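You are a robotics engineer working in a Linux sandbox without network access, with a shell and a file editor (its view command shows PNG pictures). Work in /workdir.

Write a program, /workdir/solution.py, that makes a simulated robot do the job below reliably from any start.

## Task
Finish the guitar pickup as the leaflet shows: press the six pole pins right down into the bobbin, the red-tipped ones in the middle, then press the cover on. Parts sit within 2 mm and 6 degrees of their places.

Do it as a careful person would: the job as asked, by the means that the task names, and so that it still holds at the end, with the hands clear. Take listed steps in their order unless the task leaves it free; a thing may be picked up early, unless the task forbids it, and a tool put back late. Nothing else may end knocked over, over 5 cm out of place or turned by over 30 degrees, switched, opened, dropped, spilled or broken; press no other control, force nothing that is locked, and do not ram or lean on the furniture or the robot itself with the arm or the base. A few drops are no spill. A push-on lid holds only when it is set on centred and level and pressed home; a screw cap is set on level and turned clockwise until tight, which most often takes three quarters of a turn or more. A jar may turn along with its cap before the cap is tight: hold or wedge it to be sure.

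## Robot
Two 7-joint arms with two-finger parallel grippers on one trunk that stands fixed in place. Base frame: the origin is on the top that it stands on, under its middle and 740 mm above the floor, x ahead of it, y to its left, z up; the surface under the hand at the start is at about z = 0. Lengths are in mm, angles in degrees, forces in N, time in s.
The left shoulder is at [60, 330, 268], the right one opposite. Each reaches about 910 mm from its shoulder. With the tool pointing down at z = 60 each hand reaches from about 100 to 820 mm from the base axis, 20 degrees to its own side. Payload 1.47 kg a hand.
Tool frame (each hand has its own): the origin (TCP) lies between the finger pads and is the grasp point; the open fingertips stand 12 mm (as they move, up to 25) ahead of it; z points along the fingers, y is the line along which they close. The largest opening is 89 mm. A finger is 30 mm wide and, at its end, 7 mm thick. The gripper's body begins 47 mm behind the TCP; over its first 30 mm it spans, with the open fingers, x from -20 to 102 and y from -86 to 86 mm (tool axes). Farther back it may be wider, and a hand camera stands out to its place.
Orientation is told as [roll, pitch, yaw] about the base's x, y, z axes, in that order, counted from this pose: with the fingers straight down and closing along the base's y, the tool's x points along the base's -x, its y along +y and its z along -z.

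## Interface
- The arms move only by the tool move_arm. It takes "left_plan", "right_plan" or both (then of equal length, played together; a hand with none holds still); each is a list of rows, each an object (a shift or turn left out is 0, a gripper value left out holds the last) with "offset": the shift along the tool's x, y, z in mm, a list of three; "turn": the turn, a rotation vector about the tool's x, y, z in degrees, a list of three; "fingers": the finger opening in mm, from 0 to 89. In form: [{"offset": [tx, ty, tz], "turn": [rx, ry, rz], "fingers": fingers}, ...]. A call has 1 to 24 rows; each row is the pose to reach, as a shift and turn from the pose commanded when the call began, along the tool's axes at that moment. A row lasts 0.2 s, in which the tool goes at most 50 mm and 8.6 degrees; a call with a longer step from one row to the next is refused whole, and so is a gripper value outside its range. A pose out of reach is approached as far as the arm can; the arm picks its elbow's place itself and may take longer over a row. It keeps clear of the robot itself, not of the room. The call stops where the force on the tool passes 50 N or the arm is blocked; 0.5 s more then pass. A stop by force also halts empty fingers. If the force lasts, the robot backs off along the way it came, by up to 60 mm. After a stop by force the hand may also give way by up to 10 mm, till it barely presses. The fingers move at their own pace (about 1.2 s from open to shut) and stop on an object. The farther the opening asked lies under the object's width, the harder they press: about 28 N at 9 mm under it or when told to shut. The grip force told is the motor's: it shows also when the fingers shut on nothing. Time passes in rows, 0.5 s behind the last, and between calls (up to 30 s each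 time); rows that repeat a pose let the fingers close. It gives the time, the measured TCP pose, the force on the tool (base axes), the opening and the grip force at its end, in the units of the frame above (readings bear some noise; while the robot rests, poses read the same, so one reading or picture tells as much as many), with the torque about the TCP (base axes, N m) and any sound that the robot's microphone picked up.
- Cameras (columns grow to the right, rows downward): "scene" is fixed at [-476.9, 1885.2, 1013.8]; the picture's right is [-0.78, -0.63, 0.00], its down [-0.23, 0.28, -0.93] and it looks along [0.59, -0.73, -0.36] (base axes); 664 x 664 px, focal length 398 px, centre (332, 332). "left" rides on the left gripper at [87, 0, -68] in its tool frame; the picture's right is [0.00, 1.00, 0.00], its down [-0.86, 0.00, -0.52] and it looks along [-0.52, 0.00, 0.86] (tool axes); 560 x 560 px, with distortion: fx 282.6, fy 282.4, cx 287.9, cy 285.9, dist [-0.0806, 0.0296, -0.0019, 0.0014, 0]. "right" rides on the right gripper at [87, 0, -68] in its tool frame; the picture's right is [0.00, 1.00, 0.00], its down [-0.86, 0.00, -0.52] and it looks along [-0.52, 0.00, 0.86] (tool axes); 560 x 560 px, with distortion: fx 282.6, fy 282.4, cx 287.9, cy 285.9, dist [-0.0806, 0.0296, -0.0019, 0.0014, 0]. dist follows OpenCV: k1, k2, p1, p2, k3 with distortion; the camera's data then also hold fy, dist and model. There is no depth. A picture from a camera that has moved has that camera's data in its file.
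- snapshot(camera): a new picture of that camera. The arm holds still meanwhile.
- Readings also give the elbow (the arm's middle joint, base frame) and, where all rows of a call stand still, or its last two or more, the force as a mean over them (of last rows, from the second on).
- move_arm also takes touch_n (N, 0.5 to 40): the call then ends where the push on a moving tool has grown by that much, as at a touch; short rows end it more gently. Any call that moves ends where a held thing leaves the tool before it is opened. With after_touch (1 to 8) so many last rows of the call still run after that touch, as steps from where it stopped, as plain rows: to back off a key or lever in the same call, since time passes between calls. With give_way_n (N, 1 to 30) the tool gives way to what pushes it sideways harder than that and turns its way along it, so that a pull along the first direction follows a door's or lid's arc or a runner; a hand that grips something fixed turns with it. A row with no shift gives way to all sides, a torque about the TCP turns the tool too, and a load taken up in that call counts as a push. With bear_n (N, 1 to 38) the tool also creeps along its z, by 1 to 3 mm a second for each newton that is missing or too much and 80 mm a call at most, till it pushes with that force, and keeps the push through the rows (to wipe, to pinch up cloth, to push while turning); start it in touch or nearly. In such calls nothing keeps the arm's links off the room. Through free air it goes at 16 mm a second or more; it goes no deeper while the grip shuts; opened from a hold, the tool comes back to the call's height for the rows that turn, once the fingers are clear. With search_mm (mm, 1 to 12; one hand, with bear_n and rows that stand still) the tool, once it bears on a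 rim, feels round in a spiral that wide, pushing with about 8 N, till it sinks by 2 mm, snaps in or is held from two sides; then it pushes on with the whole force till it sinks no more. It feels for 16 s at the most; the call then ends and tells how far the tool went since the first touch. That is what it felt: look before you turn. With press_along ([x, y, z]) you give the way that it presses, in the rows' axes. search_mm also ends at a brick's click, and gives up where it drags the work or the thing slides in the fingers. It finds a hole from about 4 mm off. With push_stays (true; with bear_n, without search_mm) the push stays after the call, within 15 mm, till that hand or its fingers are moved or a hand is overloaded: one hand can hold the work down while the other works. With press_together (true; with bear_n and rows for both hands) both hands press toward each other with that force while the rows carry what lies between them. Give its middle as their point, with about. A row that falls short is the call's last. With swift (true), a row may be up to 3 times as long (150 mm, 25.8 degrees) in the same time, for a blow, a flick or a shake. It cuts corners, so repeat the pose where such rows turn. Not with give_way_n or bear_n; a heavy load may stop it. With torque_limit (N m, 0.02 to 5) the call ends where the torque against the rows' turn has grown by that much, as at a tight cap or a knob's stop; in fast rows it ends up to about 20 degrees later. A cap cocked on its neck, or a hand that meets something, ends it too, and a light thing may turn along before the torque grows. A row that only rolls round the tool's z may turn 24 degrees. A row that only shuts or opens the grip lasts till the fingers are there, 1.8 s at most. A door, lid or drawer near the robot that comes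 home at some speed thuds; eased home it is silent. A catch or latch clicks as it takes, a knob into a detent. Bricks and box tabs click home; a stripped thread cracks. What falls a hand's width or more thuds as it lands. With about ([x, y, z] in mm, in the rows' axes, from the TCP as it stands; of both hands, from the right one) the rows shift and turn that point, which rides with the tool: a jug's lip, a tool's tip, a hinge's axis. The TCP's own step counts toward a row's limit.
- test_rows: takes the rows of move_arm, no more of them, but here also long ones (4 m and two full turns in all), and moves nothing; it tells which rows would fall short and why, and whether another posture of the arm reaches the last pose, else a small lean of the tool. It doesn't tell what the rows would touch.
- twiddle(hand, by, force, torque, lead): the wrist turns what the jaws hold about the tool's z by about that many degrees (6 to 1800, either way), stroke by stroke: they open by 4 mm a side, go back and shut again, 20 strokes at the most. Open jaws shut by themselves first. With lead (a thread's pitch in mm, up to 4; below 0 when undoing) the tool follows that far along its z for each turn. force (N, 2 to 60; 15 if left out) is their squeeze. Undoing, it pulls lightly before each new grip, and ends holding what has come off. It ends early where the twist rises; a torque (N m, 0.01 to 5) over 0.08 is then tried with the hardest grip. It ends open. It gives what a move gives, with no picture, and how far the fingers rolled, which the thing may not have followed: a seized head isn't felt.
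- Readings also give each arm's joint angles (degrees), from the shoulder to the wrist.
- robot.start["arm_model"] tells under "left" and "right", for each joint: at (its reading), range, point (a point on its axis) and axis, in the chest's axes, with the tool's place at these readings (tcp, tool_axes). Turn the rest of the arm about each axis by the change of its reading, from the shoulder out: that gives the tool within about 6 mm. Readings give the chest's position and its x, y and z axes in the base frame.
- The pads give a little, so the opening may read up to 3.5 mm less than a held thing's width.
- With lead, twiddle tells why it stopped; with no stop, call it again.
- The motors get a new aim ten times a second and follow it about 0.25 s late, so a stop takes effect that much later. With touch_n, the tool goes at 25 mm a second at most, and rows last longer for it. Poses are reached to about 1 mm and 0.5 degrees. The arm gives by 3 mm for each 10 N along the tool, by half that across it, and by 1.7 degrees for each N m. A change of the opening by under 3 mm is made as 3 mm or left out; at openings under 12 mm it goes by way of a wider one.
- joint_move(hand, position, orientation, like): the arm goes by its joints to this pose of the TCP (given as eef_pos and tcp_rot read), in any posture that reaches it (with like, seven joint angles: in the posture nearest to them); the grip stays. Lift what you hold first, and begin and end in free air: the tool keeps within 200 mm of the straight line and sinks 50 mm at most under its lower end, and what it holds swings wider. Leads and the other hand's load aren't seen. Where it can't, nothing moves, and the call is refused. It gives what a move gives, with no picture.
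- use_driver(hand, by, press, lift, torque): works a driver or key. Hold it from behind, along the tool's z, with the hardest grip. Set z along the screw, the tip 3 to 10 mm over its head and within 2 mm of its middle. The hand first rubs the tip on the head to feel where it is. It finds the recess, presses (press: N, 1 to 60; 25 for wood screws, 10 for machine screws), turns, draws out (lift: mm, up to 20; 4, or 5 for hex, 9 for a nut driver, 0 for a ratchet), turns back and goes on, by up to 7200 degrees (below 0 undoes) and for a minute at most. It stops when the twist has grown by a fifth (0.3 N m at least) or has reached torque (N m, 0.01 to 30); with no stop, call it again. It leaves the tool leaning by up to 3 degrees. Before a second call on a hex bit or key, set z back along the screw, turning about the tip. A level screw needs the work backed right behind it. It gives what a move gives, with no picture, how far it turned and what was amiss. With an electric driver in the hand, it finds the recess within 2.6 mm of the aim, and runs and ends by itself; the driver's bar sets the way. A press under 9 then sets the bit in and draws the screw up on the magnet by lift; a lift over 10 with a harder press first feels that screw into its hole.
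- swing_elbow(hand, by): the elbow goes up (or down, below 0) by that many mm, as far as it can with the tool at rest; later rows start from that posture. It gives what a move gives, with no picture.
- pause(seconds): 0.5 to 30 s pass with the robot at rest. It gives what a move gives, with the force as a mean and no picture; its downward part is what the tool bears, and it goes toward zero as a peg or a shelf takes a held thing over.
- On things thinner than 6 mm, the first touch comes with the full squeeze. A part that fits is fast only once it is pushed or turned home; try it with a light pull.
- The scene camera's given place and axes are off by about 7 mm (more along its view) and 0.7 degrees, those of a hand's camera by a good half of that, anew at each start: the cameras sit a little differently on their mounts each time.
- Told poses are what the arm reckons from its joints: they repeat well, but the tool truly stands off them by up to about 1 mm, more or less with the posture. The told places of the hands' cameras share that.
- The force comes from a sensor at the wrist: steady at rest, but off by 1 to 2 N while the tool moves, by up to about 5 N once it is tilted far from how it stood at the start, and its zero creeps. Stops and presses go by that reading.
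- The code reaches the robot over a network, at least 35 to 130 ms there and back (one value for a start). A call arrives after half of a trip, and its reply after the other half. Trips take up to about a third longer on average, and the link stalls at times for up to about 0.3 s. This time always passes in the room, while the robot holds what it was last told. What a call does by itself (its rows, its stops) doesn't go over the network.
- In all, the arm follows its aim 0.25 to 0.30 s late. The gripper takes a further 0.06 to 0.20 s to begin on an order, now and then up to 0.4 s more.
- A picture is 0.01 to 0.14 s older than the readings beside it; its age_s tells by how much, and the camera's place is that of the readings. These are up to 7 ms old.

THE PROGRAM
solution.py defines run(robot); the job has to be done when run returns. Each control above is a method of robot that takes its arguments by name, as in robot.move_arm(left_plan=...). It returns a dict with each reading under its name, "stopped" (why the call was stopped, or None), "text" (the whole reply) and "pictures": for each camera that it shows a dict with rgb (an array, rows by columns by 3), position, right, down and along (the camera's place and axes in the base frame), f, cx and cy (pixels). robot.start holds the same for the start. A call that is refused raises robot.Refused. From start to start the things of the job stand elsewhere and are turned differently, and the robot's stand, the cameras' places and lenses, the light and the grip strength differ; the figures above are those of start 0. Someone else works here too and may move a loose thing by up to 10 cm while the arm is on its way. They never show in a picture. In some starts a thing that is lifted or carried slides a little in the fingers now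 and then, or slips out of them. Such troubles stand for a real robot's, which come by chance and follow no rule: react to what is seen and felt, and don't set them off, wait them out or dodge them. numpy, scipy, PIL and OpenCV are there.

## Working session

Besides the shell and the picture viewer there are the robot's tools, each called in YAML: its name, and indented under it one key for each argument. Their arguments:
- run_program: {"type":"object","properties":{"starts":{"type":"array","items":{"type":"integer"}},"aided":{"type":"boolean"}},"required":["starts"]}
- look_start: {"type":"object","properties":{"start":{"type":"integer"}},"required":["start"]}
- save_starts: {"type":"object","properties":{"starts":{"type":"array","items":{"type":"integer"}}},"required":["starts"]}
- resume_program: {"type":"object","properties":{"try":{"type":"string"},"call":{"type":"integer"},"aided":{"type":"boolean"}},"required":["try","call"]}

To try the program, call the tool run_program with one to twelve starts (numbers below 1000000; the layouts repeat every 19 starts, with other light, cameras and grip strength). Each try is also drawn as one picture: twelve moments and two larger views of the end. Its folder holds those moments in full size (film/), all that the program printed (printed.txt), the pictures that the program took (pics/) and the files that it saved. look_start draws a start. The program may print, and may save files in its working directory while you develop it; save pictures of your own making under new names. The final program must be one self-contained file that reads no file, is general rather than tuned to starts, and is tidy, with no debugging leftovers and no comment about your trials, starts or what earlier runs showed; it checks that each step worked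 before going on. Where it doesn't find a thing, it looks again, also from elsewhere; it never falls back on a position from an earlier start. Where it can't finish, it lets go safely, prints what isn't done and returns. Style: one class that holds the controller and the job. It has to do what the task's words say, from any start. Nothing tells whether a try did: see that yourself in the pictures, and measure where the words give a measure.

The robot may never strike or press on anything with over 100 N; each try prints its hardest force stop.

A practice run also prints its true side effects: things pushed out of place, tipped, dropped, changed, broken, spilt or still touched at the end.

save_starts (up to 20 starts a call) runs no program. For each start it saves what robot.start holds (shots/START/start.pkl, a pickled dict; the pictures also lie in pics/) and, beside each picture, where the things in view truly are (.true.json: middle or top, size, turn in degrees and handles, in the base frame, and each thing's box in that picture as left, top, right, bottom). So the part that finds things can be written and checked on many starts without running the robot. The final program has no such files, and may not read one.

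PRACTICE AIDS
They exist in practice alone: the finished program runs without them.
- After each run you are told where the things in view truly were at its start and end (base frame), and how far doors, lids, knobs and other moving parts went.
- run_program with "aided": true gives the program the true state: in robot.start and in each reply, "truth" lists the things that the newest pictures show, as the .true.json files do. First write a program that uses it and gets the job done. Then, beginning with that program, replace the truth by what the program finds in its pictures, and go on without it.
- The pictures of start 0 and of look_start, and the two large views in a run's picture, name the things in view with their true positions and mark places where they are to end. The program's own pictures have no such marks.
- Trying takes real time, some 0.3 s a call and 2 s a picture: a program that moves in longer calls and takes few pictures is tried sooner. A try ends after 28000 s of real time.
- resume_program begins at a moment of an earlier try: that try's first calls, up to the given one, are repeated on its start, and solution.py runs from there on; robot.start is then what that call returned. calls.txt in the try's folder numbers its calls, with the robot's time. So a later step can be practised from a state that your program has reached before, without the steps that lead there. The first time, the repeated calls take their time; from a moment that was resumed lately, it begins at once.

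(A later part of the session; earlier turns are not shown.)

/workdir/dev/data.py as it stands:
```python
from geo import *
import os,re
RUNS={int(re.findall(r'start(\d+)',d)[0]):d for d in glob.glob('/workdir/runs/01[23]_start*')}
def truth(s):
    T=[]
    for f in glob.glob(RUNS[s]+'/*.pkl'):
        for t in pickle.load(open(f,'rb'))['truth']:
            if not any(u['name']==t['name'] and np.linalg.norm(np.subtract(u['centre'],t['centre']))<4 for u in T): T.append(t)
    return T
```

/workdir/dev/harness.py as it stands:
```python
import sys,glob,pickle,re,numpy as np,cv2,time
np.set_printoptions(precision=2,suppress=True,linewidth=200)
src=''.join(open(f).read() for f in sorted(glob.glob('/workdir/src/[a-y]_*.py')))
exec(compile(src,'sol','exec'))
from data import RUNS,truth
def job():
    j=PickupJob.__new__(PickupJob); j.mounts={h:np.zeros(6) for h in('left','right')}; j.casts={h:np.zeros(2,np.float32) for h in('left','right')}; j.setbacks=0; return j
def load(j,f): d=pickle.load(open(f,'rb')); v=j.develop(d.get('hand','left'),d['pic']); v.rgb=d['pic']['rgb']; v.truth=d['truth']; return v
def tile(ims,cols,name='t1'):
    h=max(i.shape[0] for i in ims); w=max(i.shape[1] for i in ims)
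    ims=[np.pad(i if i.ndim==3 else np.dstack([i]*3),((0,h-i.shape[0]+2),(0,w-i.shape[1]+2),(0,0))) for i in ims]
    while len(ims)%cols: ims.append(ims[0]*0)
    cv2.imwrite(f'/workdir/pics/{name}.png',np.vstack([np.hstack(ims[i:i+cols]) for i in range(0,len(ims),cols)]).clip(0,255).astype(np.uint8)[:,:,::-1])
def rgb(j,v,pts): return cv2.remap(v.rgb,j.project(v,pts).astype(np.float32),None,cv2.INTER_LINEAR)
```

```bash
cd /workdir; cat src/f_look.py src/g_grasp.py
```

```text
    # ------------------------------------------------------------------ looking

    def look(self, hand, place, height, yaws=(), tilt=8.0):
        """A picture with the camera at a height over a place; None if the hand can't get there."""
        side = 1 if hand == "left" else -1
        for yaw in [*yaws, *(side * np.array([0, 30, 60, -30, 90, 180, 135, -60, -90]))]:
            rot = self.attitude(yaw, tilt)
            position = np.array([place[0], place[1], height]) - rot @ self.eye(hand)
            if self.room(position, rot, 30, [self.leaflet]) > 15 and self.posture(hand, position, rot)[0] < 5:
                if self.glide(hand, position, rot) or self.reach(hand, position, rot):
                    return self.picture(hand)
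        return None

    def picture(self, hand):
        return self.develop(hand, self.robot.snapshot(camera=hand)["pictures"][hand])

    def peering_pose(self, end, outward):
        """The pose in which the left camera looks at the end of a lying pin from a few cm."""
        rot = self.attitude(self.heading(-outward), -35)
        position = end + (0.9 * outward + UP) * 32 - rot @ self.eye("left")
        under = (position + self.hand_shape(89) @ rot.T)[:, 2].min() - end[2] + PIN_WIDTH / 2
        return position + (0.9 * outward + UP) * max(0.0, 7 - under), rot

    def tell_ends(self, pin):
        """Look at both ends of a lying plain pin, if there is room, and point its box to the upper one."""
        ways = (pin.axes[:, 0], -pin.axes[:, 0])
        ends = [pin.top - UP * PIN_WIDTH / 2 + way * pin.size[0] / 2 for way in ways]
        poses = [self.peering_pose(end, way) for end, way in zip(ends, ways)]
        boxes = self.obstacles(pin.top[2] - PIN_WIDTH)
        if any(self.room(*pose, 89, boxes) < 5 or self.trouble("left", *pose) > 8 for pose in poses):
            return pin
        scores = []
        for (position, rot), end, way in zip(poses, ends, ways):
            self.come_above("left", position, rot)
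            self.grip("left", 89)
            self.descend("left", position, rot, 0)
            scores.append(self.bluntness(self.picture("left"), end, way))
        if abs(scores[0] - scores[1]) < 0.4:
            return pin
        return self.box(pin.top, pin.top[2], pin.yaw + 180 * np.argmax(scores), pin.size,
                        kind=pin.kind, standing=False, pointed=True)

    def overviews(self):
        """Pictures of the whole table, from one place after another."""
        for place in ((240, -90), (240, -260), (260, 90), (330, -100), (170, -60)):
            view = self.look("left", place, 380)
            if view:
                yield view

    def survey(self):
        """Find the board, the block, the leaflet and the cover."""
        for view in self.overviews():
            board = self.find_board(view)
            self.board = board or self.board
            block = board and self.find_block(view)
            if block:
                break
        else:
            raise RuntimeError("the board and the bobbin are not to be seen")
        self.keep_block(block)
        ahead = self.look("left", (200, self.board.top[1]), 380, tilt=-14)
        self.leaflet = self.find_leaflet(ahead or view) or self.leaflet
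        self.calibrate("left")
        self.board = self.find_board(view) or self.board
        ends = [self.box(self.board.top + sign * self.board.axes @ [130, 10, 0], BOARD[2] + HOLDER[2],
                         self.board.yaw, HOLDER) for sign in (1, -1)]
        self.holder = max(ends, key=lambda end: np.median(self.plan(view, end.top, end.axes, (50, 50), 2).red))
        self.note_cover(view)
        self.loose = []
        if self.setbacks and self.to_do:
            self.note_pins(self.look("left", (340, 380), 270, [LEAN_YAW]))

    def note_pins(self, view):
        """The pins in a view; they replace those remembered at their places and right under the camera."""
        if not view:
            return []
        pins = self.find_pins(view)
        self.loose = pins + [old for old in self.loose if self.apart(old.top, self.camera(view)[0]) > 50
                             and all(self.apart(old.top, pin.top) > 12 for pin in pins)]
        return pins

    def note_cover(self, view):
        cover = self.find_cover(view)
        self.cover = cover and self.box(cover.top, BOARD[2] + COVER[1], cover.yaw, [*cover.size[:2], 30])

    def keep_block(self, block):
        """Take a new pose of the block, keeping its ends named as they were."""
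        old = self.block.yaw if self.block else 0.0
        self.block = self.box(block.top, block.top[2], old + (block.yaw - old + 90) % 180 - 90, BLOCK)

    def calibrate(self, hand):
        """Find how a hand's camera sits on its mount, from views of the block all round."""
        if hand in self.calibrated:
            return
        shots = [(0, 220, 8), (45, 310, 3), (90, 260, 6), (180, 230, 12), (225, 290, 8), (270, 260, 11)]
        views = [self.look(hand, self.block.top, height, [yaw, yaw + 30, yaw - 30], tilt)
                 for yaw, height, tilt in shots]
        corners = np.array(list(product((-0.5, 0.5), (-0.5, 0.5), [0]))) * BLOCK
        guess = np.r_[np.zeros(6), self.block.top[:2], self.block.yaw]

        def misfit(x):
            self.mounts[hand] = x[:6]
            points = np.array([*x[6:8], self.block.top[2]]) + corners @ self.turn(UP * x[8]).T
            errors = [(self.project(view, points) - pixels).ravel() / 0.4 for view, pixels in seen]
            return np.concatenate([*errors, x[:3] / 3.5, x[3:6] / 0.35])

        self.mounts[hand] = np.zeros(6)
        for _ in range(2):
            seen = []
            for view in filter(None, views):
                block = self.find_block(view)
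                block = block and self.fit_edges(view, block, self.steeliness)
                if block:
                    self.keep_block(block)
                    seen.append((view, self.project(view, block.top + block.scale * corners @ self.block.axes.T)))
            fit = least_squares(misfit, guess)
            self.mounts[hand] = fit.x[:6]
        if len(seen) < 4 or np.sqrt(np.mean(fit.fun ** 2)) > 1.8:
            self.mounts[hand] = np.zeros(6)
            raise RuntimeError("the views of the block don't agree")
        self.calibrated.add(hand)

    def measure_block(self, yaws=()):
        """Measure the block from straight above; the picture that it was measured in."""
        for _ in range(4):
            view = self.look("left", self.block.top, 232, yaws)
            block = view and self.find_block(view)
            if not block:
                block = next(filter(None, map(self.find_block, self.overviews())), None)
            elif np.linalg.norm((block.top - self.camera(view)[0])[:2]) < 20:
                block = self.fit_edges(view, block, self.steeliness)
                if block:
                    self.keep_block(block)
                    self.covered = self.cover_is_on(view)
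                    self.filled = [self.hole_light(view, index) > -0.15 for index in range(len(HOLES))]
                    return view
            if block:
                self.keep_block(block)
        raise RuntimeError("the block can't be measured")

    def tries_at(self, place):
        return sum(self.apart(place, other) < 5 for other in self.tried)

    def hand_for(self, place):
        """The left hand if it reaches a place with ease, else the better one; the other one after a failure."""
        point = np.array([place[0], place[1], 30])
        strains = {hand: min(self.posture(hand, point, self.attitude(yaw))[0] for yaw in (60, 240)) for hand in HANDS}
        hand, other = sorted(HANDS, key=lambda one: -1 if one == "left" and strains[one] < 3 else strains[one])
        if self.tries_at(place) % 2 and place[1] < 230 and strains[other] < 8:
            hand = other
        self.calibrate(hand)
        return hand

    def free_spots(self):
        """Places on the bare table, left of the board, to lay parts down and take them anew; the best first."""
        along = self.turn(UP * LEAN_YAW)[:, 0]
        poses = [(UP * 30, self.attitude(LEAN_YAW, tilt)) for tilt in (0, LEAN)]
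        poses += [self.peering_pose((UP * PIN_WIDTH + way * PIN_LENGTH["plain"]) / 2, way) for way in (along, -along)]

        def crowding(spot):
            room = min(self.room(spot + shift, rot, 89, [self.leaflet, *self.loose]) for shift, rot in poses)
            litter = sum(max(0, 60 - self.apart(pin.top, spot)) for pin in self.loose)
            in_vain = max(0, sum(self.apart(spot, old) < 5 for old in self.laid) - 2)
            return max(0, 125 - self.outside(self.board, spot)) + 4 * max(0, 18 - room) + litter + 20 * in_vain

        spots = [np.array([x, y, 0.0]) for y in (340, 380, 420, 290, 240) for x in (345, 320)]
        return sorted((spot for spot in spots if self.outside(self.board, spot) > 35), key=crowding)

    def may_be(self, pin, kind):
        """Whether a pin may be of that kind; a red one that stands on its head looks plain."""
        return pin.kind == kind or (kind == "red" and pin.standing and not self.in_holder(pin.top))

    def sightings(self, kind):
        """Rough places of pins of that kind, from one look after another."""
        places = [(self.holder.top, 270), (self.free_spots()[0], 270), (self.block.top, 232),
                  *((pin.top, 270) for pin in self.loose if self.may_be(pin, kind)),
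                  *((self.board.top + [x, y, 0], 300) for y in (120, -80, -260, 300, 480) for x in (70, -70))]
        if self.last_place is not None:
            yield self.last_place
            places.insert(0, (self.last_place, 270))
        for place, height in places:
            view = self.look("left", place + min(12 * self.setbacks, 40) * self.chance.uniform(-1, 1, 3), height)
            if view and self.apart(place, self.holder.top) < 60:
                self.holder = self.fit_edges(view, self.holder, lambda strip: strip.red) or self.holder
            pins = [pin for pin in self.note_pins(view) if self.may_be(pin, kind)]
            yield from (pin.top for pin in sorted(pins, key=lambda pin: (pin.kind != kind, not pin.standing)))

    def locate_pin(self, kind):
        """A pin of that kind seen from close by, and the hand for it; the hard ones are left till last."""
        for top in self.sightings(kind):
            if self.tries_at(top) > 1:
                continue
            hand = self.hand_for(top)
            pins = self.note_pins(self.look(hand, top, top[2] + 170, [LEAN_YAW] if top[1] > 230 else []))
            pin = min(pins, key=lambda one: np.linalg.norm(one.top - top), default=None)
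            if pin and self.may_be(pin, kind) and self.apart(pin.top, top) < 25:
                self.last_place, self.loose = pin.top, [other for other in self.loose if other is not pin]
                self.tried.append(pin.top)
                return pin, hand
        self.tried = []
        raise RuntimeError(f"no {kind} pin is to be had")

    # ------------------------------------------------------------------ taking and laying down

    def grip_at(self, point, rot, opening, cost, **more):
        """A way to take something, with a point of the fingers (tool frame: contact) put at a place."""
        contact = more.pop("contact", [0, 0, self.fingertip(opening)])
        return Thing(position=point - rot @ contact, rot=rot, opening=opening, cost=cost, **more)

    def flat_grips(self, pin):
        """Ways to take a lying pin from above: by its sides or its ends, askew or off centre if need be."""
        length, floor = pin.size[0], pin.top - UP * (PIN_WIDTH - 1.3)
        for turned, width, depth, skews, reach in ((0, PIN_WIDTH, length, (0, -11, 11, -22, 22), 18),
                                                   (90, length, PIN_WIDTH, (0, -8, 8, -16, 16, -24, 24), 12)):
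            for skew, play, slide, flip in product(skews, (7, 3.5), range(-reach, reach + 1, 3), (0, 180)):
                rot = self.attitude(pin.yaw + turned + skew + flip)
                opening = width * np.cos(np.radians(skew)) + depth * np.sin(np.radians(abs(skew))) + play
                cost = 0.04 * abs(slide) + (skew / 18) ** 2 + turned / 150 + (7 - play) / 7
                yield self.grip_at(floor + slide * rot[:, 0], rot, opening, cost, width=width, skew=skew)

    def leaning_grips(self, pin):
        """The way, if any, to take a lying pin by its upper end with the corners of the fingers."""
        if pin.pointed and abs((pin.yaw - LEAN_YAW + 180) % 360 - 180) < 30:
            corner = pin.top + pin.axes[:, 0] * (pin.size[0] / 2 - 5) - UP * (PIN_WIDTH - 1.3)
            yield self.grip_at(corner, self.attitude(pin.yaw, LEAN), 14, 0, contact=[-15, 0, TIP], width=PIN_WIDTH)

    def upright_grips(self, pin):
        """Ways to take a standing pin by its top."""
        for yaw, slide in product(range(0, 360, 30), (0, -9, 9)):
            rot, cost = self.attitude(pin.yaw + yaw), abs(slide) / 9 + 0.3 * bool(yaw % 90)
            yield self.grip_at(pin.top - UP * 6 + slide * rot[:, 0], rot, 14, cost, width=PIN_WIDTH)

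    def best_grip(self, hand, grips, boxes, least):
        """The grip with the most room and the least cost that the arm can reach; after setbacks, by some chance."""
        def room(grip, shift=0.0):
            return min(self.room(grip.position + shift, grip.rot, width, boxes) for width in (grip.opening, grip.width))

        best, strains = Thing(rating=np.inf), {}
        costs = [(grip.cost + 0.3 * self.setbacks * self.chance.random(), grip) for grip in grips]
        for cost, grip in sorted(costs, key=lambda pair: pair[0]):
            if cost - 3 >= best.rating:
                break
            grip.room = room(grip)
            grip.rating = cost - min(grip.room, 3)
            if grip.room >= least and grip.rating < best.rating:
                key = (grip.rot.tobytes(), *grip.position // 15)
                if key not in strains:
                    strains[key] = max(0.0, self.trouble(hand, grip.position, grip.rot) - 1)
                grip.rating += strains[key] / 4
                best = min(best, grip, key=lambda one: one.rating)
        if best.rating == np.inf:
            return None
        along = best.rot[:, 0] * [1, 1, 0]
        best.aside = max(along, -along, key=lambda way: room(best, 2 * way))
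        return best

    def take(self, hand, grip, part, name, to_floor=False, lie=0.0):
        """Shut the fingers on a part, which can be laid down again at the tilt lie."""
        if not grip:
            raise RuntimeError(f"there is no room to take the {name}")
        self.come_above(hand, grip.position, grip.rot)
        self.grip(hand, grip.opening)
        self.descend(hand, grip.position, grip.rot, 11)
        for shift in (0.0, 1.5, 3.0):
            position = grip.position + shift * grip.aside
            if shift:
                self.go(hand, position + UP * 13, step=3)
            early = self.feel(hand, position - UP * (3.0 if to_floor else 0.0))
            if early is None or early < (4.8 if to_floor else 2.0):
                break
        else:
            raise RuntimeError(f"the fingers met something beside the {name}")
        self.send(hand, [{"fingers": max(0.0, grip.width - 10)}])
        self.send(hand, [{}])
        if abs(self.opening(hand) - grip.width) > 2.5:
            self.send(hand, [{"fingers": float(grip.opening)}])
            raise RuntimeError(f"the fingers didn't get the {name}")
        position, rot = self.pose(hand)
        foot = (part.top - UP * part.size[2] - position) @ rot * [1, 0, 1]
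        self.held = Thing(name=name, hand=hand, width=self.opening(hand), foot=foot, lie=lie)
        self.tried = [place for place in self.tried if self.apart(place, part.top) > 12]

    def release(self, by):
        held, self.held = self.held, None
        self.send(held.hand, [{"fingers": min(89.0, held.width + by)}])

    def lay_down(self, yaws, tilt=0.0):
        """Lay the held part on a free spot, with the hand at the first of these yaws that it can reach."""
        hand = self.held.hand
        for yaw, spot in product([*yaws, *(LEAN_YAW + np.array([0, 180, 90, -90]))], self.free_spots()):
            rot = self.attitude(yaw, tilt)
            position = spot - rot @ self.held.foot
            position -= UP * self.lowest(position, rot)
            room = self.room(position, rot, 30, [*self.hindrances(), self.board])
            if room > 10 and self.trouble(hand, position, rot) < 6:
                break
        self.come_above(hand, position, rot)
        self.last_place = spot
        self.laid.append(spot)
        self.go(hand, position + UP * 32, rot)
        self.feel(hand, position - UP * 2)
        if self.held.name == "cover":
            self.bear(hand, 3, 5)
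        self.release(9)
        self.go(hand, self.pose(hand)[0] + UP * 20, step=8)
        self.lift(hand)

    def shoves(self, hand, pin, rating):
        """Shifts of the block that give a grip on a pin with a clearly better rating, the best first."""
        block, plans = self.block, []
        grid = np.array(list(product(np.linspace(-0.5, 0.5, 27), np.linspace(-0.5, 0.5, 15), [0])))
        for distance, way in product((20, 30), (*block.axes.T[:2], *-block.axes.T[:2])):
            self.block = self.box(block.top + way * distance, block.top[2], block.yaw, BLOCK)
            face = self.block.top + grid * BLOCK @ block.axes.T
            others = filter(None, (self.holder, self.cover, pin, *self.loose))
            if (min(self.outside(box, face, flat=True).min() for box in others) > 2
                    and np.linalg.norm(self.shoved + way * distance) < 42):
                grip = self.best_grip(hand, self.flat_grips(pin), self.obstacles(pin.top[2] - PIN_WIDTH), 1.0)
                if grip and grip.rating < rating - 1:
                    plans.append((grip.rating + distance / 60, distance, way))
        self.block = block
        return [plan[1:] for plan in sorted(plans, key=lambda plan: plan[0])]

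    def shove_block(self, hand, pin, rating):
        """Slide the block a little away from a pin, if that helps; whether it was done."""
        for distance, way in self.shoves(hand, pin, rating):
            behind = self.block.top - way * (np.abs(way @ self.block.axes) @ BLOCK / 2 + 11) - UP * 5
            grips = [self.grip_at(behind, self.attitude(self.heading(way) + side), 0, 0, width=0) for side in (90, -90)]
            push = self.best_grip("left", grips, self.obstacles(BOARD[2]), 2.0)
            if push:
                self.come_above("left", push.position, push.rot)
                self.grip("left", 0)
                self.descend("left", push.position, push.rot, 0)
                self.go("left", push.position + way * (distance + 8), step=3, touch_n=25)
                self.go("left", self.pose("left")[0] - way * 4)
                self.shoved, self.tried = self.shoved + way * distance, []
                self.measure_block()
                return True
        return False
```

```bash
cd /workdir; cat src/h_job.py src/z_debug.py; cat dev/data2.py dev/c48.py dev/c49.py
```

```text
    # ------------------------------------------------------------------ the pins

    def fetch_pin(self, kind):
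        """Get a pin upright into the left hand, its tapered end down."""
        stood_at = None
        for _ in range(10):
            pin, hand = self.locate_pin(kind)
            if not pin.standing:
                stood_at = self.turn_pin(hand, pin)
                continue
            grip = self.best_grip(hand, self.upright_grips(pin), self.obstacles(self.holder.top[2] - 1), 0.0)
            self.take(hand, grip, pin, pin.kind + " pin", lie=LEAN * (hand == "left"))
            stood_up = stood_at is not None and self.apart(pin.top, stood_at) < 20
            right_way_up = pin.kind == "red" or self.in_holder(pin.top) or stood_up
            if hand == "left" and right_way_up and pin.kind == kind:
                return
            self.lay_down([], self.held.lie)
            stood_at = self.last_place if right_way_up else None
        raise RuntimeError(f"the {kind} pin doesn't come to stand")

    def turn_pin(self, hand, pin):
        """Stand a lying pin up and tell where or, failing that, get it to lie more handily."""
        name = pin.kind + " pin"
        if hand == "left" and not pin.pointed:
            pin = self.tell_ends(pin)
        boxes = self.obstacles(pin.top[2] - PIN_WIDTH)
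        grip = hand == "left" and self.best_grip(hand, self.leaning_grips(pin), boxes, 5.0)
        if grip:
            self.take(hand, grip, pin, name, to_floor=True, lie=LEAN)
            self.lay_down([LEAN_YAW], LEAN - 90)
            return self.last_place
        grip = self.best_grip(hand, self.flat_grips(pin), boxes, 1.0)
        rating = grip.rating if grip else np.inf
        if rating > 0 and self.shove_block(hand, pin, rating):
            return None
        if not grip and self.setbacks > 2:
            grip = self.best_grip(hand, self.flat_grips(pin), boxes, -1.5)
        self.take(hand, grip, pin, name, to_floor=True)
        yaw = LEAN_YAW + self.stance(grip.rot)[0] - pin.yaw - grip.skew
        self.lay_down([yaw, yaw + 20, yaw - 20] if pin.pointed else [yaw, yaw + 180])
        return None

    def easiest(self, place, contact, turns):
        """The easiest of some yaws, counted from the bobbin's, to put a point of the left hand at a place."""
        def cost(turn):
            rot = self.attitude(self.block.yaw + turn)
            position = place - rot @ contact
            crowding = max(0, 20 - self.room(position, rot, 14, self.hindrances()))
            return self.trouble("left", position, rot) + crowding - 0.3 * rot[1, 1]
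        return min(turns, key=cost)

    def come_over(self, target, contact, turns):
        """Measure the block and bring a point of the left hand high over target(); the pose to go down to."""
        self.measure_block([self.block.yaw + self.easiest(target(), contact, turns)])
        rot = self.attitude(self.block.yaw + self.easiest(target(), contact, turns))
        position = target() - rot @ contact
        self.come_above("left", position, rot)
        return position, rot

    def probes(self, rot):
        """Level shifts in a honeycomb round the aim, the likeliest first; a part may slide along the fingers."""
        cells = [1.4 * np.array([i + j % 2 / 2, j * 0.87, 0]) for i, j in product(range(-3, 4), range(-2, 3))]
        cells.sort(key=lambda cell: np.hypot(cell[0] / 1.4, cell[1]))
        return [self.aim + rot @ cell for cell in cells[:21]]

    def feed(self, position, rot, least, full):
        """Lower the held part from a pose at the mouth of its seat, probing round it; whether it went in."""
        def depth():
            return position[2] - self.pose("left")[0][2]

        self.descend("left", position + self.aim, rot, 8)
        for count, shift in enumerate(self.probes(rot)):
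            if count:
                self.go("left", self.pose("left")[0] + UP * (depth() + 3), step=4)
                self.go("left", position + shift + UP * 3, rot)
            if self.feel("left", position + shift - UP * (full + 7), 3.0) is None:
                return False
            if depth() < full:
                self.bear("left", 7, 12)
                if 3 < depth() < full:
                    self.bear("left", 10, 12)
                self.bear("left", 1, 4)
            if self.apart(self.pose("left")[0], position + shift) > 1 + least / 2:
                return False
            if depth() >= least:
                self.aim += 0.4 * (self.pose("left")[0] - position - self.aim) * [1, 1, 0]
                return True
        return False

    def set_down(self, target, least, full):
        """Feed the held part to its seat at target() and let go of it there."""
        if not self.feed(*self.come_over(target, self.held.foot, (0, 180)), least, full):
            raise RuntimeError(f"the {self.held.name} doesn't find its seat")
        self.last_place = None
        self.release(9)
        self.go("left", self.pose("left")[0] + UP * 20, step=8)

    def ready_press(self, target, home, opening, turns):
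        """Bring the fingertips over target(); the pose in which they have it down at the height home."""
        self.lift("left")
        self.grip("left", opening)
        return self.come_over(lambda: np.array([*target()[:2], home]), [0, 0, TIP], turns)

    def touch(self, name, position, rot):
        """Lower the fingertips on a part; how far it stands over its home."""
        self.descend("left", position, rot, 18)
        early = self.feel("left", position - UP * 3)
        if early is None:
            raise RuntimeError(f"the fingers don't feel the {name}")
        return early - 3

    def press(self, position, proud):
        """Press on the touched part till it snaps; whether it is home."""
        snapped = False
        for force in (22, 30, 38):
            self.bear("left", force, 16)
            snapped |= "snap" in self.now["text"]
            left_over = self.pose("left")[0][2] - position[2]
            if snapped and left_over < 1.2:
                break
        self.bear("left", 1, 6)
        self.lift("left")
        return proud < 1.2 or (snapped and left_over < 2.5)

    def brush_bobbin(self):
        """Sweep the shut fingers across the bobbin, just over the pins that are home, to roll a stray one off."""
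        home = [(HOLES[index], PIN_LENGTH[kind]) for index, kind in ORDER if (index, kind) not in self.to_do]
        rot = self.attitude(self.block.yaw + self.easiest(self.bobbin().top, [0, 0, TIP], (0, 180)))
        across = self.block.axes[:, 1] * self.chance.choice((-1, 1))
        self.lift("left")
        self.grip("left", 0)
        for along in (-35.5, 35.5, -25, 25, -14.5, 14.5, 0):
            height = max((length for place, length in home if abs(place - along) < 19), default=BOBBIN[2])
            middle = self.block.top + along * self.block.axes[:, 0] + UP * (height + TIP + 1.3)
            self.come_above("left", middle - 26 * across, rot)
            self.descend("left", middle - 26 * across, rot, 0)
            self.go("left", middle + 6 * across, step=2, touch_n=7)
            self.go("left", self.pose("left")[0] - 3 * across)

    def fit_pin(self, index, kind):
        if not self.filled[index]:
            self.fetch_pin(kind)
            self.set_down(lambda: self.hole(index), 4.5, 7.0)
        beside = np.sign(HOLES[index]) * 2.5     # keeps the fingers off the pin's neighbour
        position, rot = self.ready_press(lambda: self.hole(index) + beside * self.block.axes[:, 0],
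                                         self.block.top[2] + PIN_LENGTH[kind], 0, (90, -90))
        if not self.filled[index]:
            raise RuntimeError(f"the {kind} pin isn't in its hole")
        if not self.press(position, self.touch(kind + " pin", position, rot)):
            self.brush_bobbin()
            raise RuntimeError(f"the {kind} pin doesn't snap home")

    # ------------------------------------------------------------------ the cover

    def locate_cover(self):
        """The cover seen from close by, with how it lies, and the hand for it."""
        rough = (cover and cover.top for cover in map(self.find_cover, self.overviews()))
        for top in chain([self.last_place, self.cover and self.cover.top], rough):
            if top is not None:
                hand = self.hand_for(top)
                view = self.look(hand, top, 200)
                cover = view and self.find_cover(view)
                if cover and np.linalg.norm((cover.top - top)[:2]) > 20:
                    hand = self.hand_for(cover.top)
                    view = self.look(hand, cover.top, 200)
                    cover = view and self.find_cover(view)
                if cover:
                    self.tried.append(cover.top)
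                    return self.read_cover(view, cover), hand
        raise RuntimeError("the cover is not to be seen")

    def read_cover(self, view, outline):
        """How the cover lies: upright, inverted, on its side, or askew over an edge."""
        along, across = outline.axes.T[:2]
        middle = self.come_to_rest(view, outline.top, COVER[2])
        floors = [self.floor(middle + u * along + v * across) for u, v in product((-32, -4, 4, 32), (-4, 4))]
        floor = min(floors[2:6])
        if floor < max(floors) and floor < self.bobbin().top[2]:
            return self.box(middle, 0.4 * floor + 0.6 * max(floors) + COVER[2], outline.yaw, COVER, lie="askew")
        best = (0.6, "side", floor + COVER[1], None)
        for lie, level in (("upright", floor + COVER[2]), ("inverted", floor + 1.5)):
            score, holes = self.find_holes(view, self.lift_to(view, outline.top, level), outline.axes, 5)
            misfit = abs(np.polyfit(HOLES, holes @ along, 1)[0] - 1)
            if misfit < 0.03 and score > best[0]:
                best = (score, lie, floor + COVER[2], holes)
        _, lie, top, holes = best
        if holes is None:
            lie = "side" if outline.size[1] < 19 else "askew"
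            return self.box(self.lift_to(view, outline.top, top), top, outline.yaw, COVER, lie=lie)
        return self.box(holes.mean(0), top, self.heading(HOLES @ holes), COVER, lie=lie)

    def closed_side(self, hand, cover):
        """The direction in which the face with the holes points, of a cover that lies on its side."""
        scores = []
        for sign in (1, -1):
            out = sign * cover.axes[:, 1]
            view = self.look(hand, cover.top + 85 * out, 190, [self.heading(-out)], tilt=-5)
            face = cover.top + out * COVER[2] / 2 - UP * COVER[1] / 2
            scores.append(view and self.find_holes(view, face, np.c_[cover.axes[:, 0], UP], 3)[0] or 0)
            if scores[-1] > 0.7:
                return out
        return cover.axes[:, 1] * (1 if scores[0] > scores[1] else -1)

    def cover_grips(self, cover):
        """Ways to take the cover from above: by its long sides or, at a cost, by its ends."""
        sides = COVER[2] if cover.lie == "side" else COVER[1]
        for turned, width, slides in ((0, sides, range(-24, 25, 8)), (90, COVER[0], range(-12, 13, 4))):
            for flip, slide, depth, play in product((0, 180), slides, (9, 6, 3), (16, 8)):
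                rot = self.attitude(cover.yaw + turned + flip)
                cost = abs(slide) / 20 + ((9 - depth) / 3.5) ** 2 + (16 - play) / 16 + turned / 40
                yield self.grip_at(cover.top + slide * rot[:, 0] - UP * depth, rot, width + play, cost, width=width)

    def rolling_grips(self, cover, ways):
        """Ways to take the cover by its ends, so that a lean of the hand turns one of these ways up."""
        width = COVER[2] if cover.lie == "side" else COVER[1]
        for way, tilt in product(ways, (-14, 0)):
            corner = cover.top - way * width / 2 - UP * 10
            yield self.grip_at(corner, self.attitude(self.heading(-way), tilt), 84, (tilt + 14) / 14,
                               contact=[-14, 0, self.fingertip(COVER[0])], width=COVER[0])

    def fetch_cover(self):
        """Get the cover upright into the left hand."""
        for _ in range(6):
            cover, hand = self.locate_cover()
            self.cover, grip = None, None
            boxes = self.obstacles(0)
            if hand == "left" and cover.lie in ("side", "inverted"):
                ways = [self.closed_side(hand, cover)] if cover.lie == "side" else [cover.axes[:, 1], -cover.axes[:, 1]]
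                grip = self.best_grip(hand, self.rolling_grips(cover, ways), boxes, 2.0)
            rolling = bool(grip)
            grip = grip or self.best_grip(hand, self.cover_grips(cover), boxes, 0.5 - min(self.setbacks, 2))
            self.take(hand, grip, cover, "cover")
            if rolling:
                self.lay_down([LEAN_YAW], LEAN)
            elif grip.width == COVER[0]:
                self.lay_down([LEAN_YAW, LEAN_YAW + 180])
            elif hand == "right" or cover.lie != "upright":
                self.lay_down([LEAN_YAW + 90, LEAN_YAW - 90])
            else:
                return
        raise RuntimeError("the cover doesn't come to lie upright")

    def fit_cover(self):
        """Set the cover on and press it home; one that sits wrong is taken off again."""
        if not self.covered:
            self.fetch_cover()
            self.set_down(lambda: self.bobbin().top, 5.5, 10.5)
        position, rot = self.ready_press(lambda: self.bobbin().top, COVER_HOME, 13, (0, 180))
        if not self.covered:
            raise RuntimeError("the cover isn't on the bobbin")
        proud = self.touch("cover", position, rot)
        self.cover_home = proud < 6 and self.press(position, proud)
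        if not self.cover_home:
            cover = self.box(self.block.top, COVER_HOME + proud, self.block.yaw, COVER, lie="upright")
            self.take("left", self.best_grip("left", self.cover_grips(cover), self.hindrances(), 2.0), cover, "cover")
            raise RuntimeError("the cover doesn't snap home")

    # ------------------------------------------------------------------ the job

    def clear_hands(self):
        """Lift both hands and lay down what is still held."""
        for hand in HANDS:
            self.lift(hand)
        if self.held:
            self.lay_down([LEAN_YAW], self.held.lie)

    def work(self):
        """Do what is left of the job, beginning with a fresh look at the scene."""
        self.clear_hands()
        if not self.board:
            for hand in HANDS:
                self.go(hand, np.array([300, self.pose(hand)[0][1], 320]))
        self.survey()
        view = self.measure_block()
        stuck = self.setbacks % 4 == 3 and not any(self.filled[index] for index, _ in self.to_do)
        if self.to_do and self.setbacks and (stuck or self.stray_on_bobbin(view)):
            self.brush_bobbin()
            self.measure_block()
        self.to_do.sort(key=lambda step: not self.filled[step[0]])
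        while self.to_do:
            self.fit_pin(*self.to_do[0])
            self.to_do, self.setbacks, self.tried, self.laid = self.to_do[1:], 0, [], []
            if not self.to_do:
                self.check_pins()
        self.loose = []
        self.fit_cover()

    def check_pins(self):
        self.measure_block()
        self.to_do = [step for step in ORDER if not self.filled[step[0]]]

    def run(self):
        while not self.cover_home and self.setbacks < 12:
            try:
                self.work()
            except (RuntimeError, self.robot.Refused) as trouble:
                print(f"Looking again: {trouble}.")
                self.setbacks += 1
                if self.to_do and self.setbacks % 2 == 0:
                    hard = self.to_do[0][1]
                    self.to_do.sort(key=lambda step: step[1] == hard)
        for _ in range(2):
            with suppress(RuntimeError, self.robot.Refused):
                self.clear_hands()
        if not self.cover_home:
            print(f"Not done: {len(self.to_do)} pins and the cover are not pressed home.")


def run(robot):
    PickupJob(robot).run()


# ---- development tracing
import pickle, time
np.set_printoptions(precision=1, suppress=True, linewidth=200)
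class Traced(PickupJob):
    n = 0
    def log(self, *a):
        with open("trace.txt", "a") as f: print("%6.1f" % self.now["t"], *a, file=f)
    def state(self, hand, tag):
        l = self.now
        extra = [x for x in l["text"].split("\n") if x.startswith(("heard", "hand out")) or "reach" in x]
        self.log("   ", tag, hand[0], l[hand + "_eef_pos"], l[hand + "_tcp_rot"], "F", l[hand + "_contact_force"], "op", l[hand + "_opening"], (l["stopped"] or "").replace("the force on the tool changed by as much as was asked", "TOUCH").replace(" (left hand)", "").replace("stopped in ", "").split("; the comm")[0][:110], extra or "")
    def send(self, hand, rows, **o):
        try: return super().send(hand, rows, **o)
        finally: self.state(hand, "mv%d%s" % (len(rows), "".join(" %s=%s" % (k[:4], v) for k, v in {**o, **{k: v for k, v in rows[0].items() if k == "fingers"}}.items() if k != "press_along")))
    def swing(self, hand, position, rot, joints):
        try: return super().swing(hand, position, rot, joints)
        finally: self.state(hand, "swing")
    def develop(self, hand, picture):
        if not hasattr(self, "held"): return super().develop(hand, picture)
        if self.now["t"] - self.robot.start["t"] > 2300: raise KeyboardInterrupt("too long")
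        self.n += 1; self.log("pic", self.n, *moved())
        pickle.dump({"pic": dict(picture), "hand": hand, "truth": TRUTH[0], "world": {k: getattr(self, k) for k in ("mounts", "casts", "board", "holder", "block", "cover", "leaflet", "held")}}, open("p%03d.pkl" % self.n, "wb"))
        return super().develop(hand, picture)
def brief(x):
    if isinstance(x, Thing): return "<" + " ".join("%s=%s" % (k, brief(v)) for k, v in vars(x).items() if k not in ("axes", "rot", "image", "focal", "dist", "centre", "size")) + ">"
    if isinstance(x, (tuple, list)): return "(" + ", ".join(map(brief, x)) + ")" if len(x) < 5 else "[%d]" % len(x)
    if isinstance(x, np.ndarray): return str(x) if x.ndim == 1 else "R"
    if isinstance(x, (float, np.floating)): return "%.2f" % x
    return "" if callable(x) or hasattr(x, "__next__") else str(x)
def traced(name):
    def call(self, *a, **k):
        try: r = getattr(PickupJob, name)(self, *a, **k)
        except Exception as e:
            self.log(name, "RAISED", e); raise
        self.log(name, brief([x for x in a if not isinstance(x, list)]), "->", brief(r), *([self.mounts[a[0]].round(2).tolist()] if name == "calibrate" else [brief(self.block), [round(float(self.hole_light(r, i)), 2) for i in range(6)]] if name == "measure_block" else []))
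        return r
    setattr(Traced, name, call)
for name in "survey glide can_follow locate_pin best_grip take lay_down shove_block feel feed touch brush_bobbin stray_on_bobbin press fit_pin locate_cover closed_side fit_cover measure_block find_leaflet bluntness tell_ends".split(): traced(name)
TRUTH, KNOWN = [None], []
def moved():
    out = []
    for t in TRUTH[0] or []:
        if not any(u["name"] == t["name"] and np.linalg.norm(np.subtract(u["centre"], t["centre"])) < 2.5 for u in KNOWN):
            KNOWN.append(t); out.append("%s%s y%d t%d;" % (t["name"][:5] if "pickup" not in t["name"][:6] else t["name"][7:11], [int(c) for c in t["centre"]], t["yaw"], t["tilt"]))
    return out
def spy(robot):
    snap = robot.snapshot
    def snapshot(**k):
        r = snap(**k); TRUTH[0] = r.get("truth"); return r
    robot.snapshot = snapshot
SABOTAGE = 0
if SABOTAGE:
    plain_feed, DONE, RNG = Traced.feed, set(), [None]
    def feed(self, position, rot, least, full):
        RNG[0] = RNG[0] or np.random.default_rng(int(abs(self.robot.start["left_eef_pos"][1] * 10)))
        key, rng = len(self.to_do), RNG[0]
        if key in DONE or key not in (5, 3, 1, 0): return plain_feed(self, position, rot, least, full)
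        DONE.add(key)
        off = np.r_[rng.uniform(-4, 4, 2), rng.uniform(3, 25)]
        self.go("left", position + off, rot, step=10); self.log("SABOTAGE", off)
        self.release(9); self.robot.pause(seconds=1)
        raise RuntimeError("dropped on purpose")
    Traced.feed = feed
def run(robot):
    spy(robot)
    for hand in HANDS:
        if hand not in robot.start.setdefault("pictures", {}): robot.start["pictures"][hand] = robot.snapshot(camera=hand)["pictures"][hand]
    job = Traced(robot); t = time.process_time()
    try: job.run()
    finally:
        job.log("END", job.mounts, "cpu", time.process_time() - t)
    try:
        job.look("left", job.block.top, 260)
        job.log("FINAL", [(t["name"][:5], t["centre"], t["tilt"]) for t in TRUTH[0] or []])
    except Exception as e: job.log("no final look", e)
from harness import *
def world(p):
    d=pickle.load(open(p,'rb')); j=job(); j.__dict__.update(d['world'])
    for b in (j.board,j.holder,j.leaflet,j.cover,j.block):
        if b: b.padding=0
    v=load(j,p); return j,v
from data2 import *
ims=[]
for n in (1,2,3,4,5,6):
    j,v=world('/workdir/runs/041_start327/p%03d.pkl'%n)
    c0=j.casts['left'].copy(); b=j.find_board(v); j.board=b or j.board; k=j.board and j.find_block(v)
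    print(n,c0,j.casts['left'],b and (b.top,b.yaw),k and k.top)
    if n in(1,3):
        s=j.table_plan(v,10,1.0); ims+=[cv2.resize(v.rgb,(400,400)),cv2.resize((s.red*400+160).clip(0,255)*s.seen,(400,400)),cv2.resize((j.steeliness(s)*500+180).clip(0,255)*s.seen,(400,400))]
tile(ims,3)
import harness,re
from data2 import *
from multiprocessing import Pool
cv2.setNumThreads(1)
code=src.replace("        box.scale = 1 + fit.x[3] / 50\n","        box.scale = 1 + fit.x[3] / 50; self.med=np.median(np.abs(fit.fun)); self.fb=box\n").replace("        if np.abs(rough.size - BOARD).max() > 25:","        self.rs=rough.size\n        if np.abs(rough.size - BOARD).max() > 25:")
G={}; exec(code,G); PickupJob.fit_edges=G['PickupJob'].fit_edges; PickupJob.find_board=G['PickupJob'].find_board
def one(p):
    j,v=world(p); j.med=j.rs=j.fb=None; b=j.find_board(v); t=[t for t in v.truth or [] if 'board' in t['name']]
    return p[14:],b is not None,j.rs,j.med and round(j.med,2),j.fb and round(j.fb.scale,3),(j.fb.top-t[0]['centre'])[:2] if j.fb and t else None
for n in (1,2,3,4,5): print(*one('/workdir/runs/041_start327/p%03d.pkl'%n))
R=Pool(2).map(one,sorted(glob.glob('/workdir/runs/0[34]*/p001.pkl')+glob.glob('/workdir/runs/02[4-9]*/p001.pkl')))
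print(np.sort([r[3] or 9 for r in R]))
print(np.sort([r[2][0] for r in R]).round()); print(np.sort([r[4] or 9 for r in R]).round(2))
for r in R:
    if not r[1] or r[3]>0.6: print(*r)
```

```bash
cd /workdir; export OMP_NUM_THREADS=1 OPENBLAS_NUM_THREADS=1; ls runs/041_start327 | head -50; head -30 runs/041_start327/trace.txt | cut -c1-250; cat dev/harness.py; cat dev/ed.py
```

```text
calls.txt
film
film.png
p001.pkl
p002.pkl
p003.pkl
p004.pkl
p005.pkl
p006.pkl
p007.pkl
p008.pkl
p009.pkl
p010.pkl
p011.pkl
p012.pkl
p013.pkl
p014.pkl
p015.pkl
p016.pkl
p017.pkl
p018.pkl
p019.pkl
p020.pkl
p021.pkl
p022.pkl
p023.pkl
p024.pkl
p025.pkl
p026.pkl
p027.pkl
p028.pkl
p029.pkl
p030.pkl
p031.pkl
p032.pkl
p033.pkl
p034.pkl
p035.pkl
p036.pkl
p037.pkl
p038.pkl
p039.pkl
p040.pkl
p041.pkl
p042.pkl
p043.pkl
p044.pkl
p045.pkl
p046.pkl
p047.pkl
   1.5     mv4 l [300.4, 290.9, 319.5] [0.0, 0.0, 0.1] F [0.1, 0.2, -0.3] op 88.7  
   3.0     mv4 r [299.4, -42.0, 319.9] [0.0, -0.1, 0.1] F [0.1, -0.2, 0.4] op 88.7  
   3.0 glide (left, [313.7 -89.9 304.5], R) -> False
   4.8     swing r [299.8, -533.7, 301.6] [0.2, 0.0, -59.4] F [-0.1, -0.1, 0.0] op 88.7  
   7.0     swing l [313.5, -90.5, 304.0] [0.3, 7.9, 0.1] F [-0.2, 0.1, -0.2] op 88.7  
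   7.0 pic 1 clamp[245, -10, 29] y-90 t0; plain[186, 169, 13] y-95 t90; plain[221, 73, 13] y-119 t90; red-t[209, 161, 13] y74 t90; red-t[261, 96, 23] y-90 t0; plain[303, 191, 3] y-158 t90; plain[300, 102, 13] y-124 t90; cream[210, -121, 17] y7 t0; le
   7.0 glide (left, [ 313.7 -259.9  304.5], R) -> False
  10.2     swing l [313.8, -260.3, 304.6] [0.1, 8.0, 0.1] F [-0.3, -0.2, -0.1] op 88.7  
  10.2 pic 2
  10.2 glide (left, [333.7  90.1 304.5], R) -> False
  13.1     swing l [333.6, 90.9, 304.9] [-0.1, 8.2, 0.0] F [-0.1, 0.0, 0.1] op 88.7  
  13.1 pic 3
  13.1 glide (left, [403.7 -99.9 304.5], R) -> False
  15.5     swing l [403.7, -100.3, 304.1] [0.0, 8.1, 0.0] F [-0.2, 0.0, 0.2] op 88.7  
  15.5 pic 4
  15.5 glide (left, [243.7 -59.9 304.5], R) -> False
  17.9     swing l [243.1, -59.3, 304.3] [-0.1, 8.1, 0.0] F [0.2, -0.1, 0.2] op 88.7  
  17.9 pic 5
  17.9 survey RAISED the board and the bobbin are not to be seen
  19.8     mv3 l [300.8, -59.8, 320.4] [-0.1, 8.2, 0.0] F [0.1, 0.0, 0.2] op 88.7  
  20.9     mv2 r [299.8, -533.2, 320.5] [0.0, -0.1, -59.2] F [-0.1, 0.2, -0.1] op 88.7  
  20.9 glide (left, [313.7 -89.9 304.5], R) -> False
  21.9     swing l [313.3, -89.9, 304.9] [0.0, 8.2, 0.0] F [0.2, -0.3, 0.0] op 88.7  
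  21.9 pic 6
  21.9 glide (left, [ 313.7 -259.9  304.5], R) -> False
  24.5     swing l [313.8, -259.9, 305.0] [0.0, 8.1, 0.2] F [-0.2, -0.2, 0.0] op 88.7  
  24.5 pic 7
  24.5 glide (left, [333.7  90.1 304.5], R) -> False
  27.8     swing l [333.5, 90.2, 304.3] [0.1, 7.8, 0.1] F [0.3, -0.1, 0.0] op 88.7  
  27.8 pic 8
import sys,glob,pickle,re,numpy as np,cv2,time
np.set_printoptions(precision=2,suppress=True,linewidth=200)
src=''.join(open(f).read() for f in sorted(glob.glob('/workdir/src/[a-y]_*.py')))
exec(compile(src,'sol','exec'))
from data import RUNS,truth
def job():
    j=PickupJob.__new__(PickupJob); j.mounts={h:np.zeros(6) for h in('left','right')}; j.casts={h:np.zeros(2,np.float32) for h in('left','right')}; j.setbacks=0; return j
def load(j,f): d=pickle.load(open(f,'rb')); v=j.develop(d.get('hand','left'),d['pic']); v.rgb=d['pic']['rgb']; v.truth=d['truth']; return v
def tile(ims,cols,name='t1'):
    h=max(i.shape[0] for i in ims); w=max(i.shape[1] for i in ims)
    ims=[np.pad(i if i.ndim==3 else np.dstack([i]*3),((0,h-i.shape[0]+2),(0,w-i.shape[1]+2),(0,0))) for i in ims]
    while len(ims)%cols: ims.append(ims[0]*0)
    cv2.imwrite(f'/workdir/pics/{name}.png',np.vstack([np.hstack(ims[i:i+cols]) for i in range(0,len(ims),cols)]).clip(0,255).astype(np.uint8)[:,:,::-1])
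def rgb(j,v,pts): return cv2.remap(v.rgb,j.project(v,pts).astype(np.float32),None,cv2.INTER_LINEAR)
def sub(p, old, new, count=1):
    p='/workdir/src/'+p
    s=open(p).read(); assert old in s, (p, old); open(p,'w').write(s.replace(old,new) if count==0 else s.replace(old,new,count))
def between(p,a,b,new):
    p='/workdir/src/'+p
    s=open(p).read(); i=s.index(a); k=s.index(b,i) if b else len(s); open(p,'w').write(s[:i]+new+s[k:])
```

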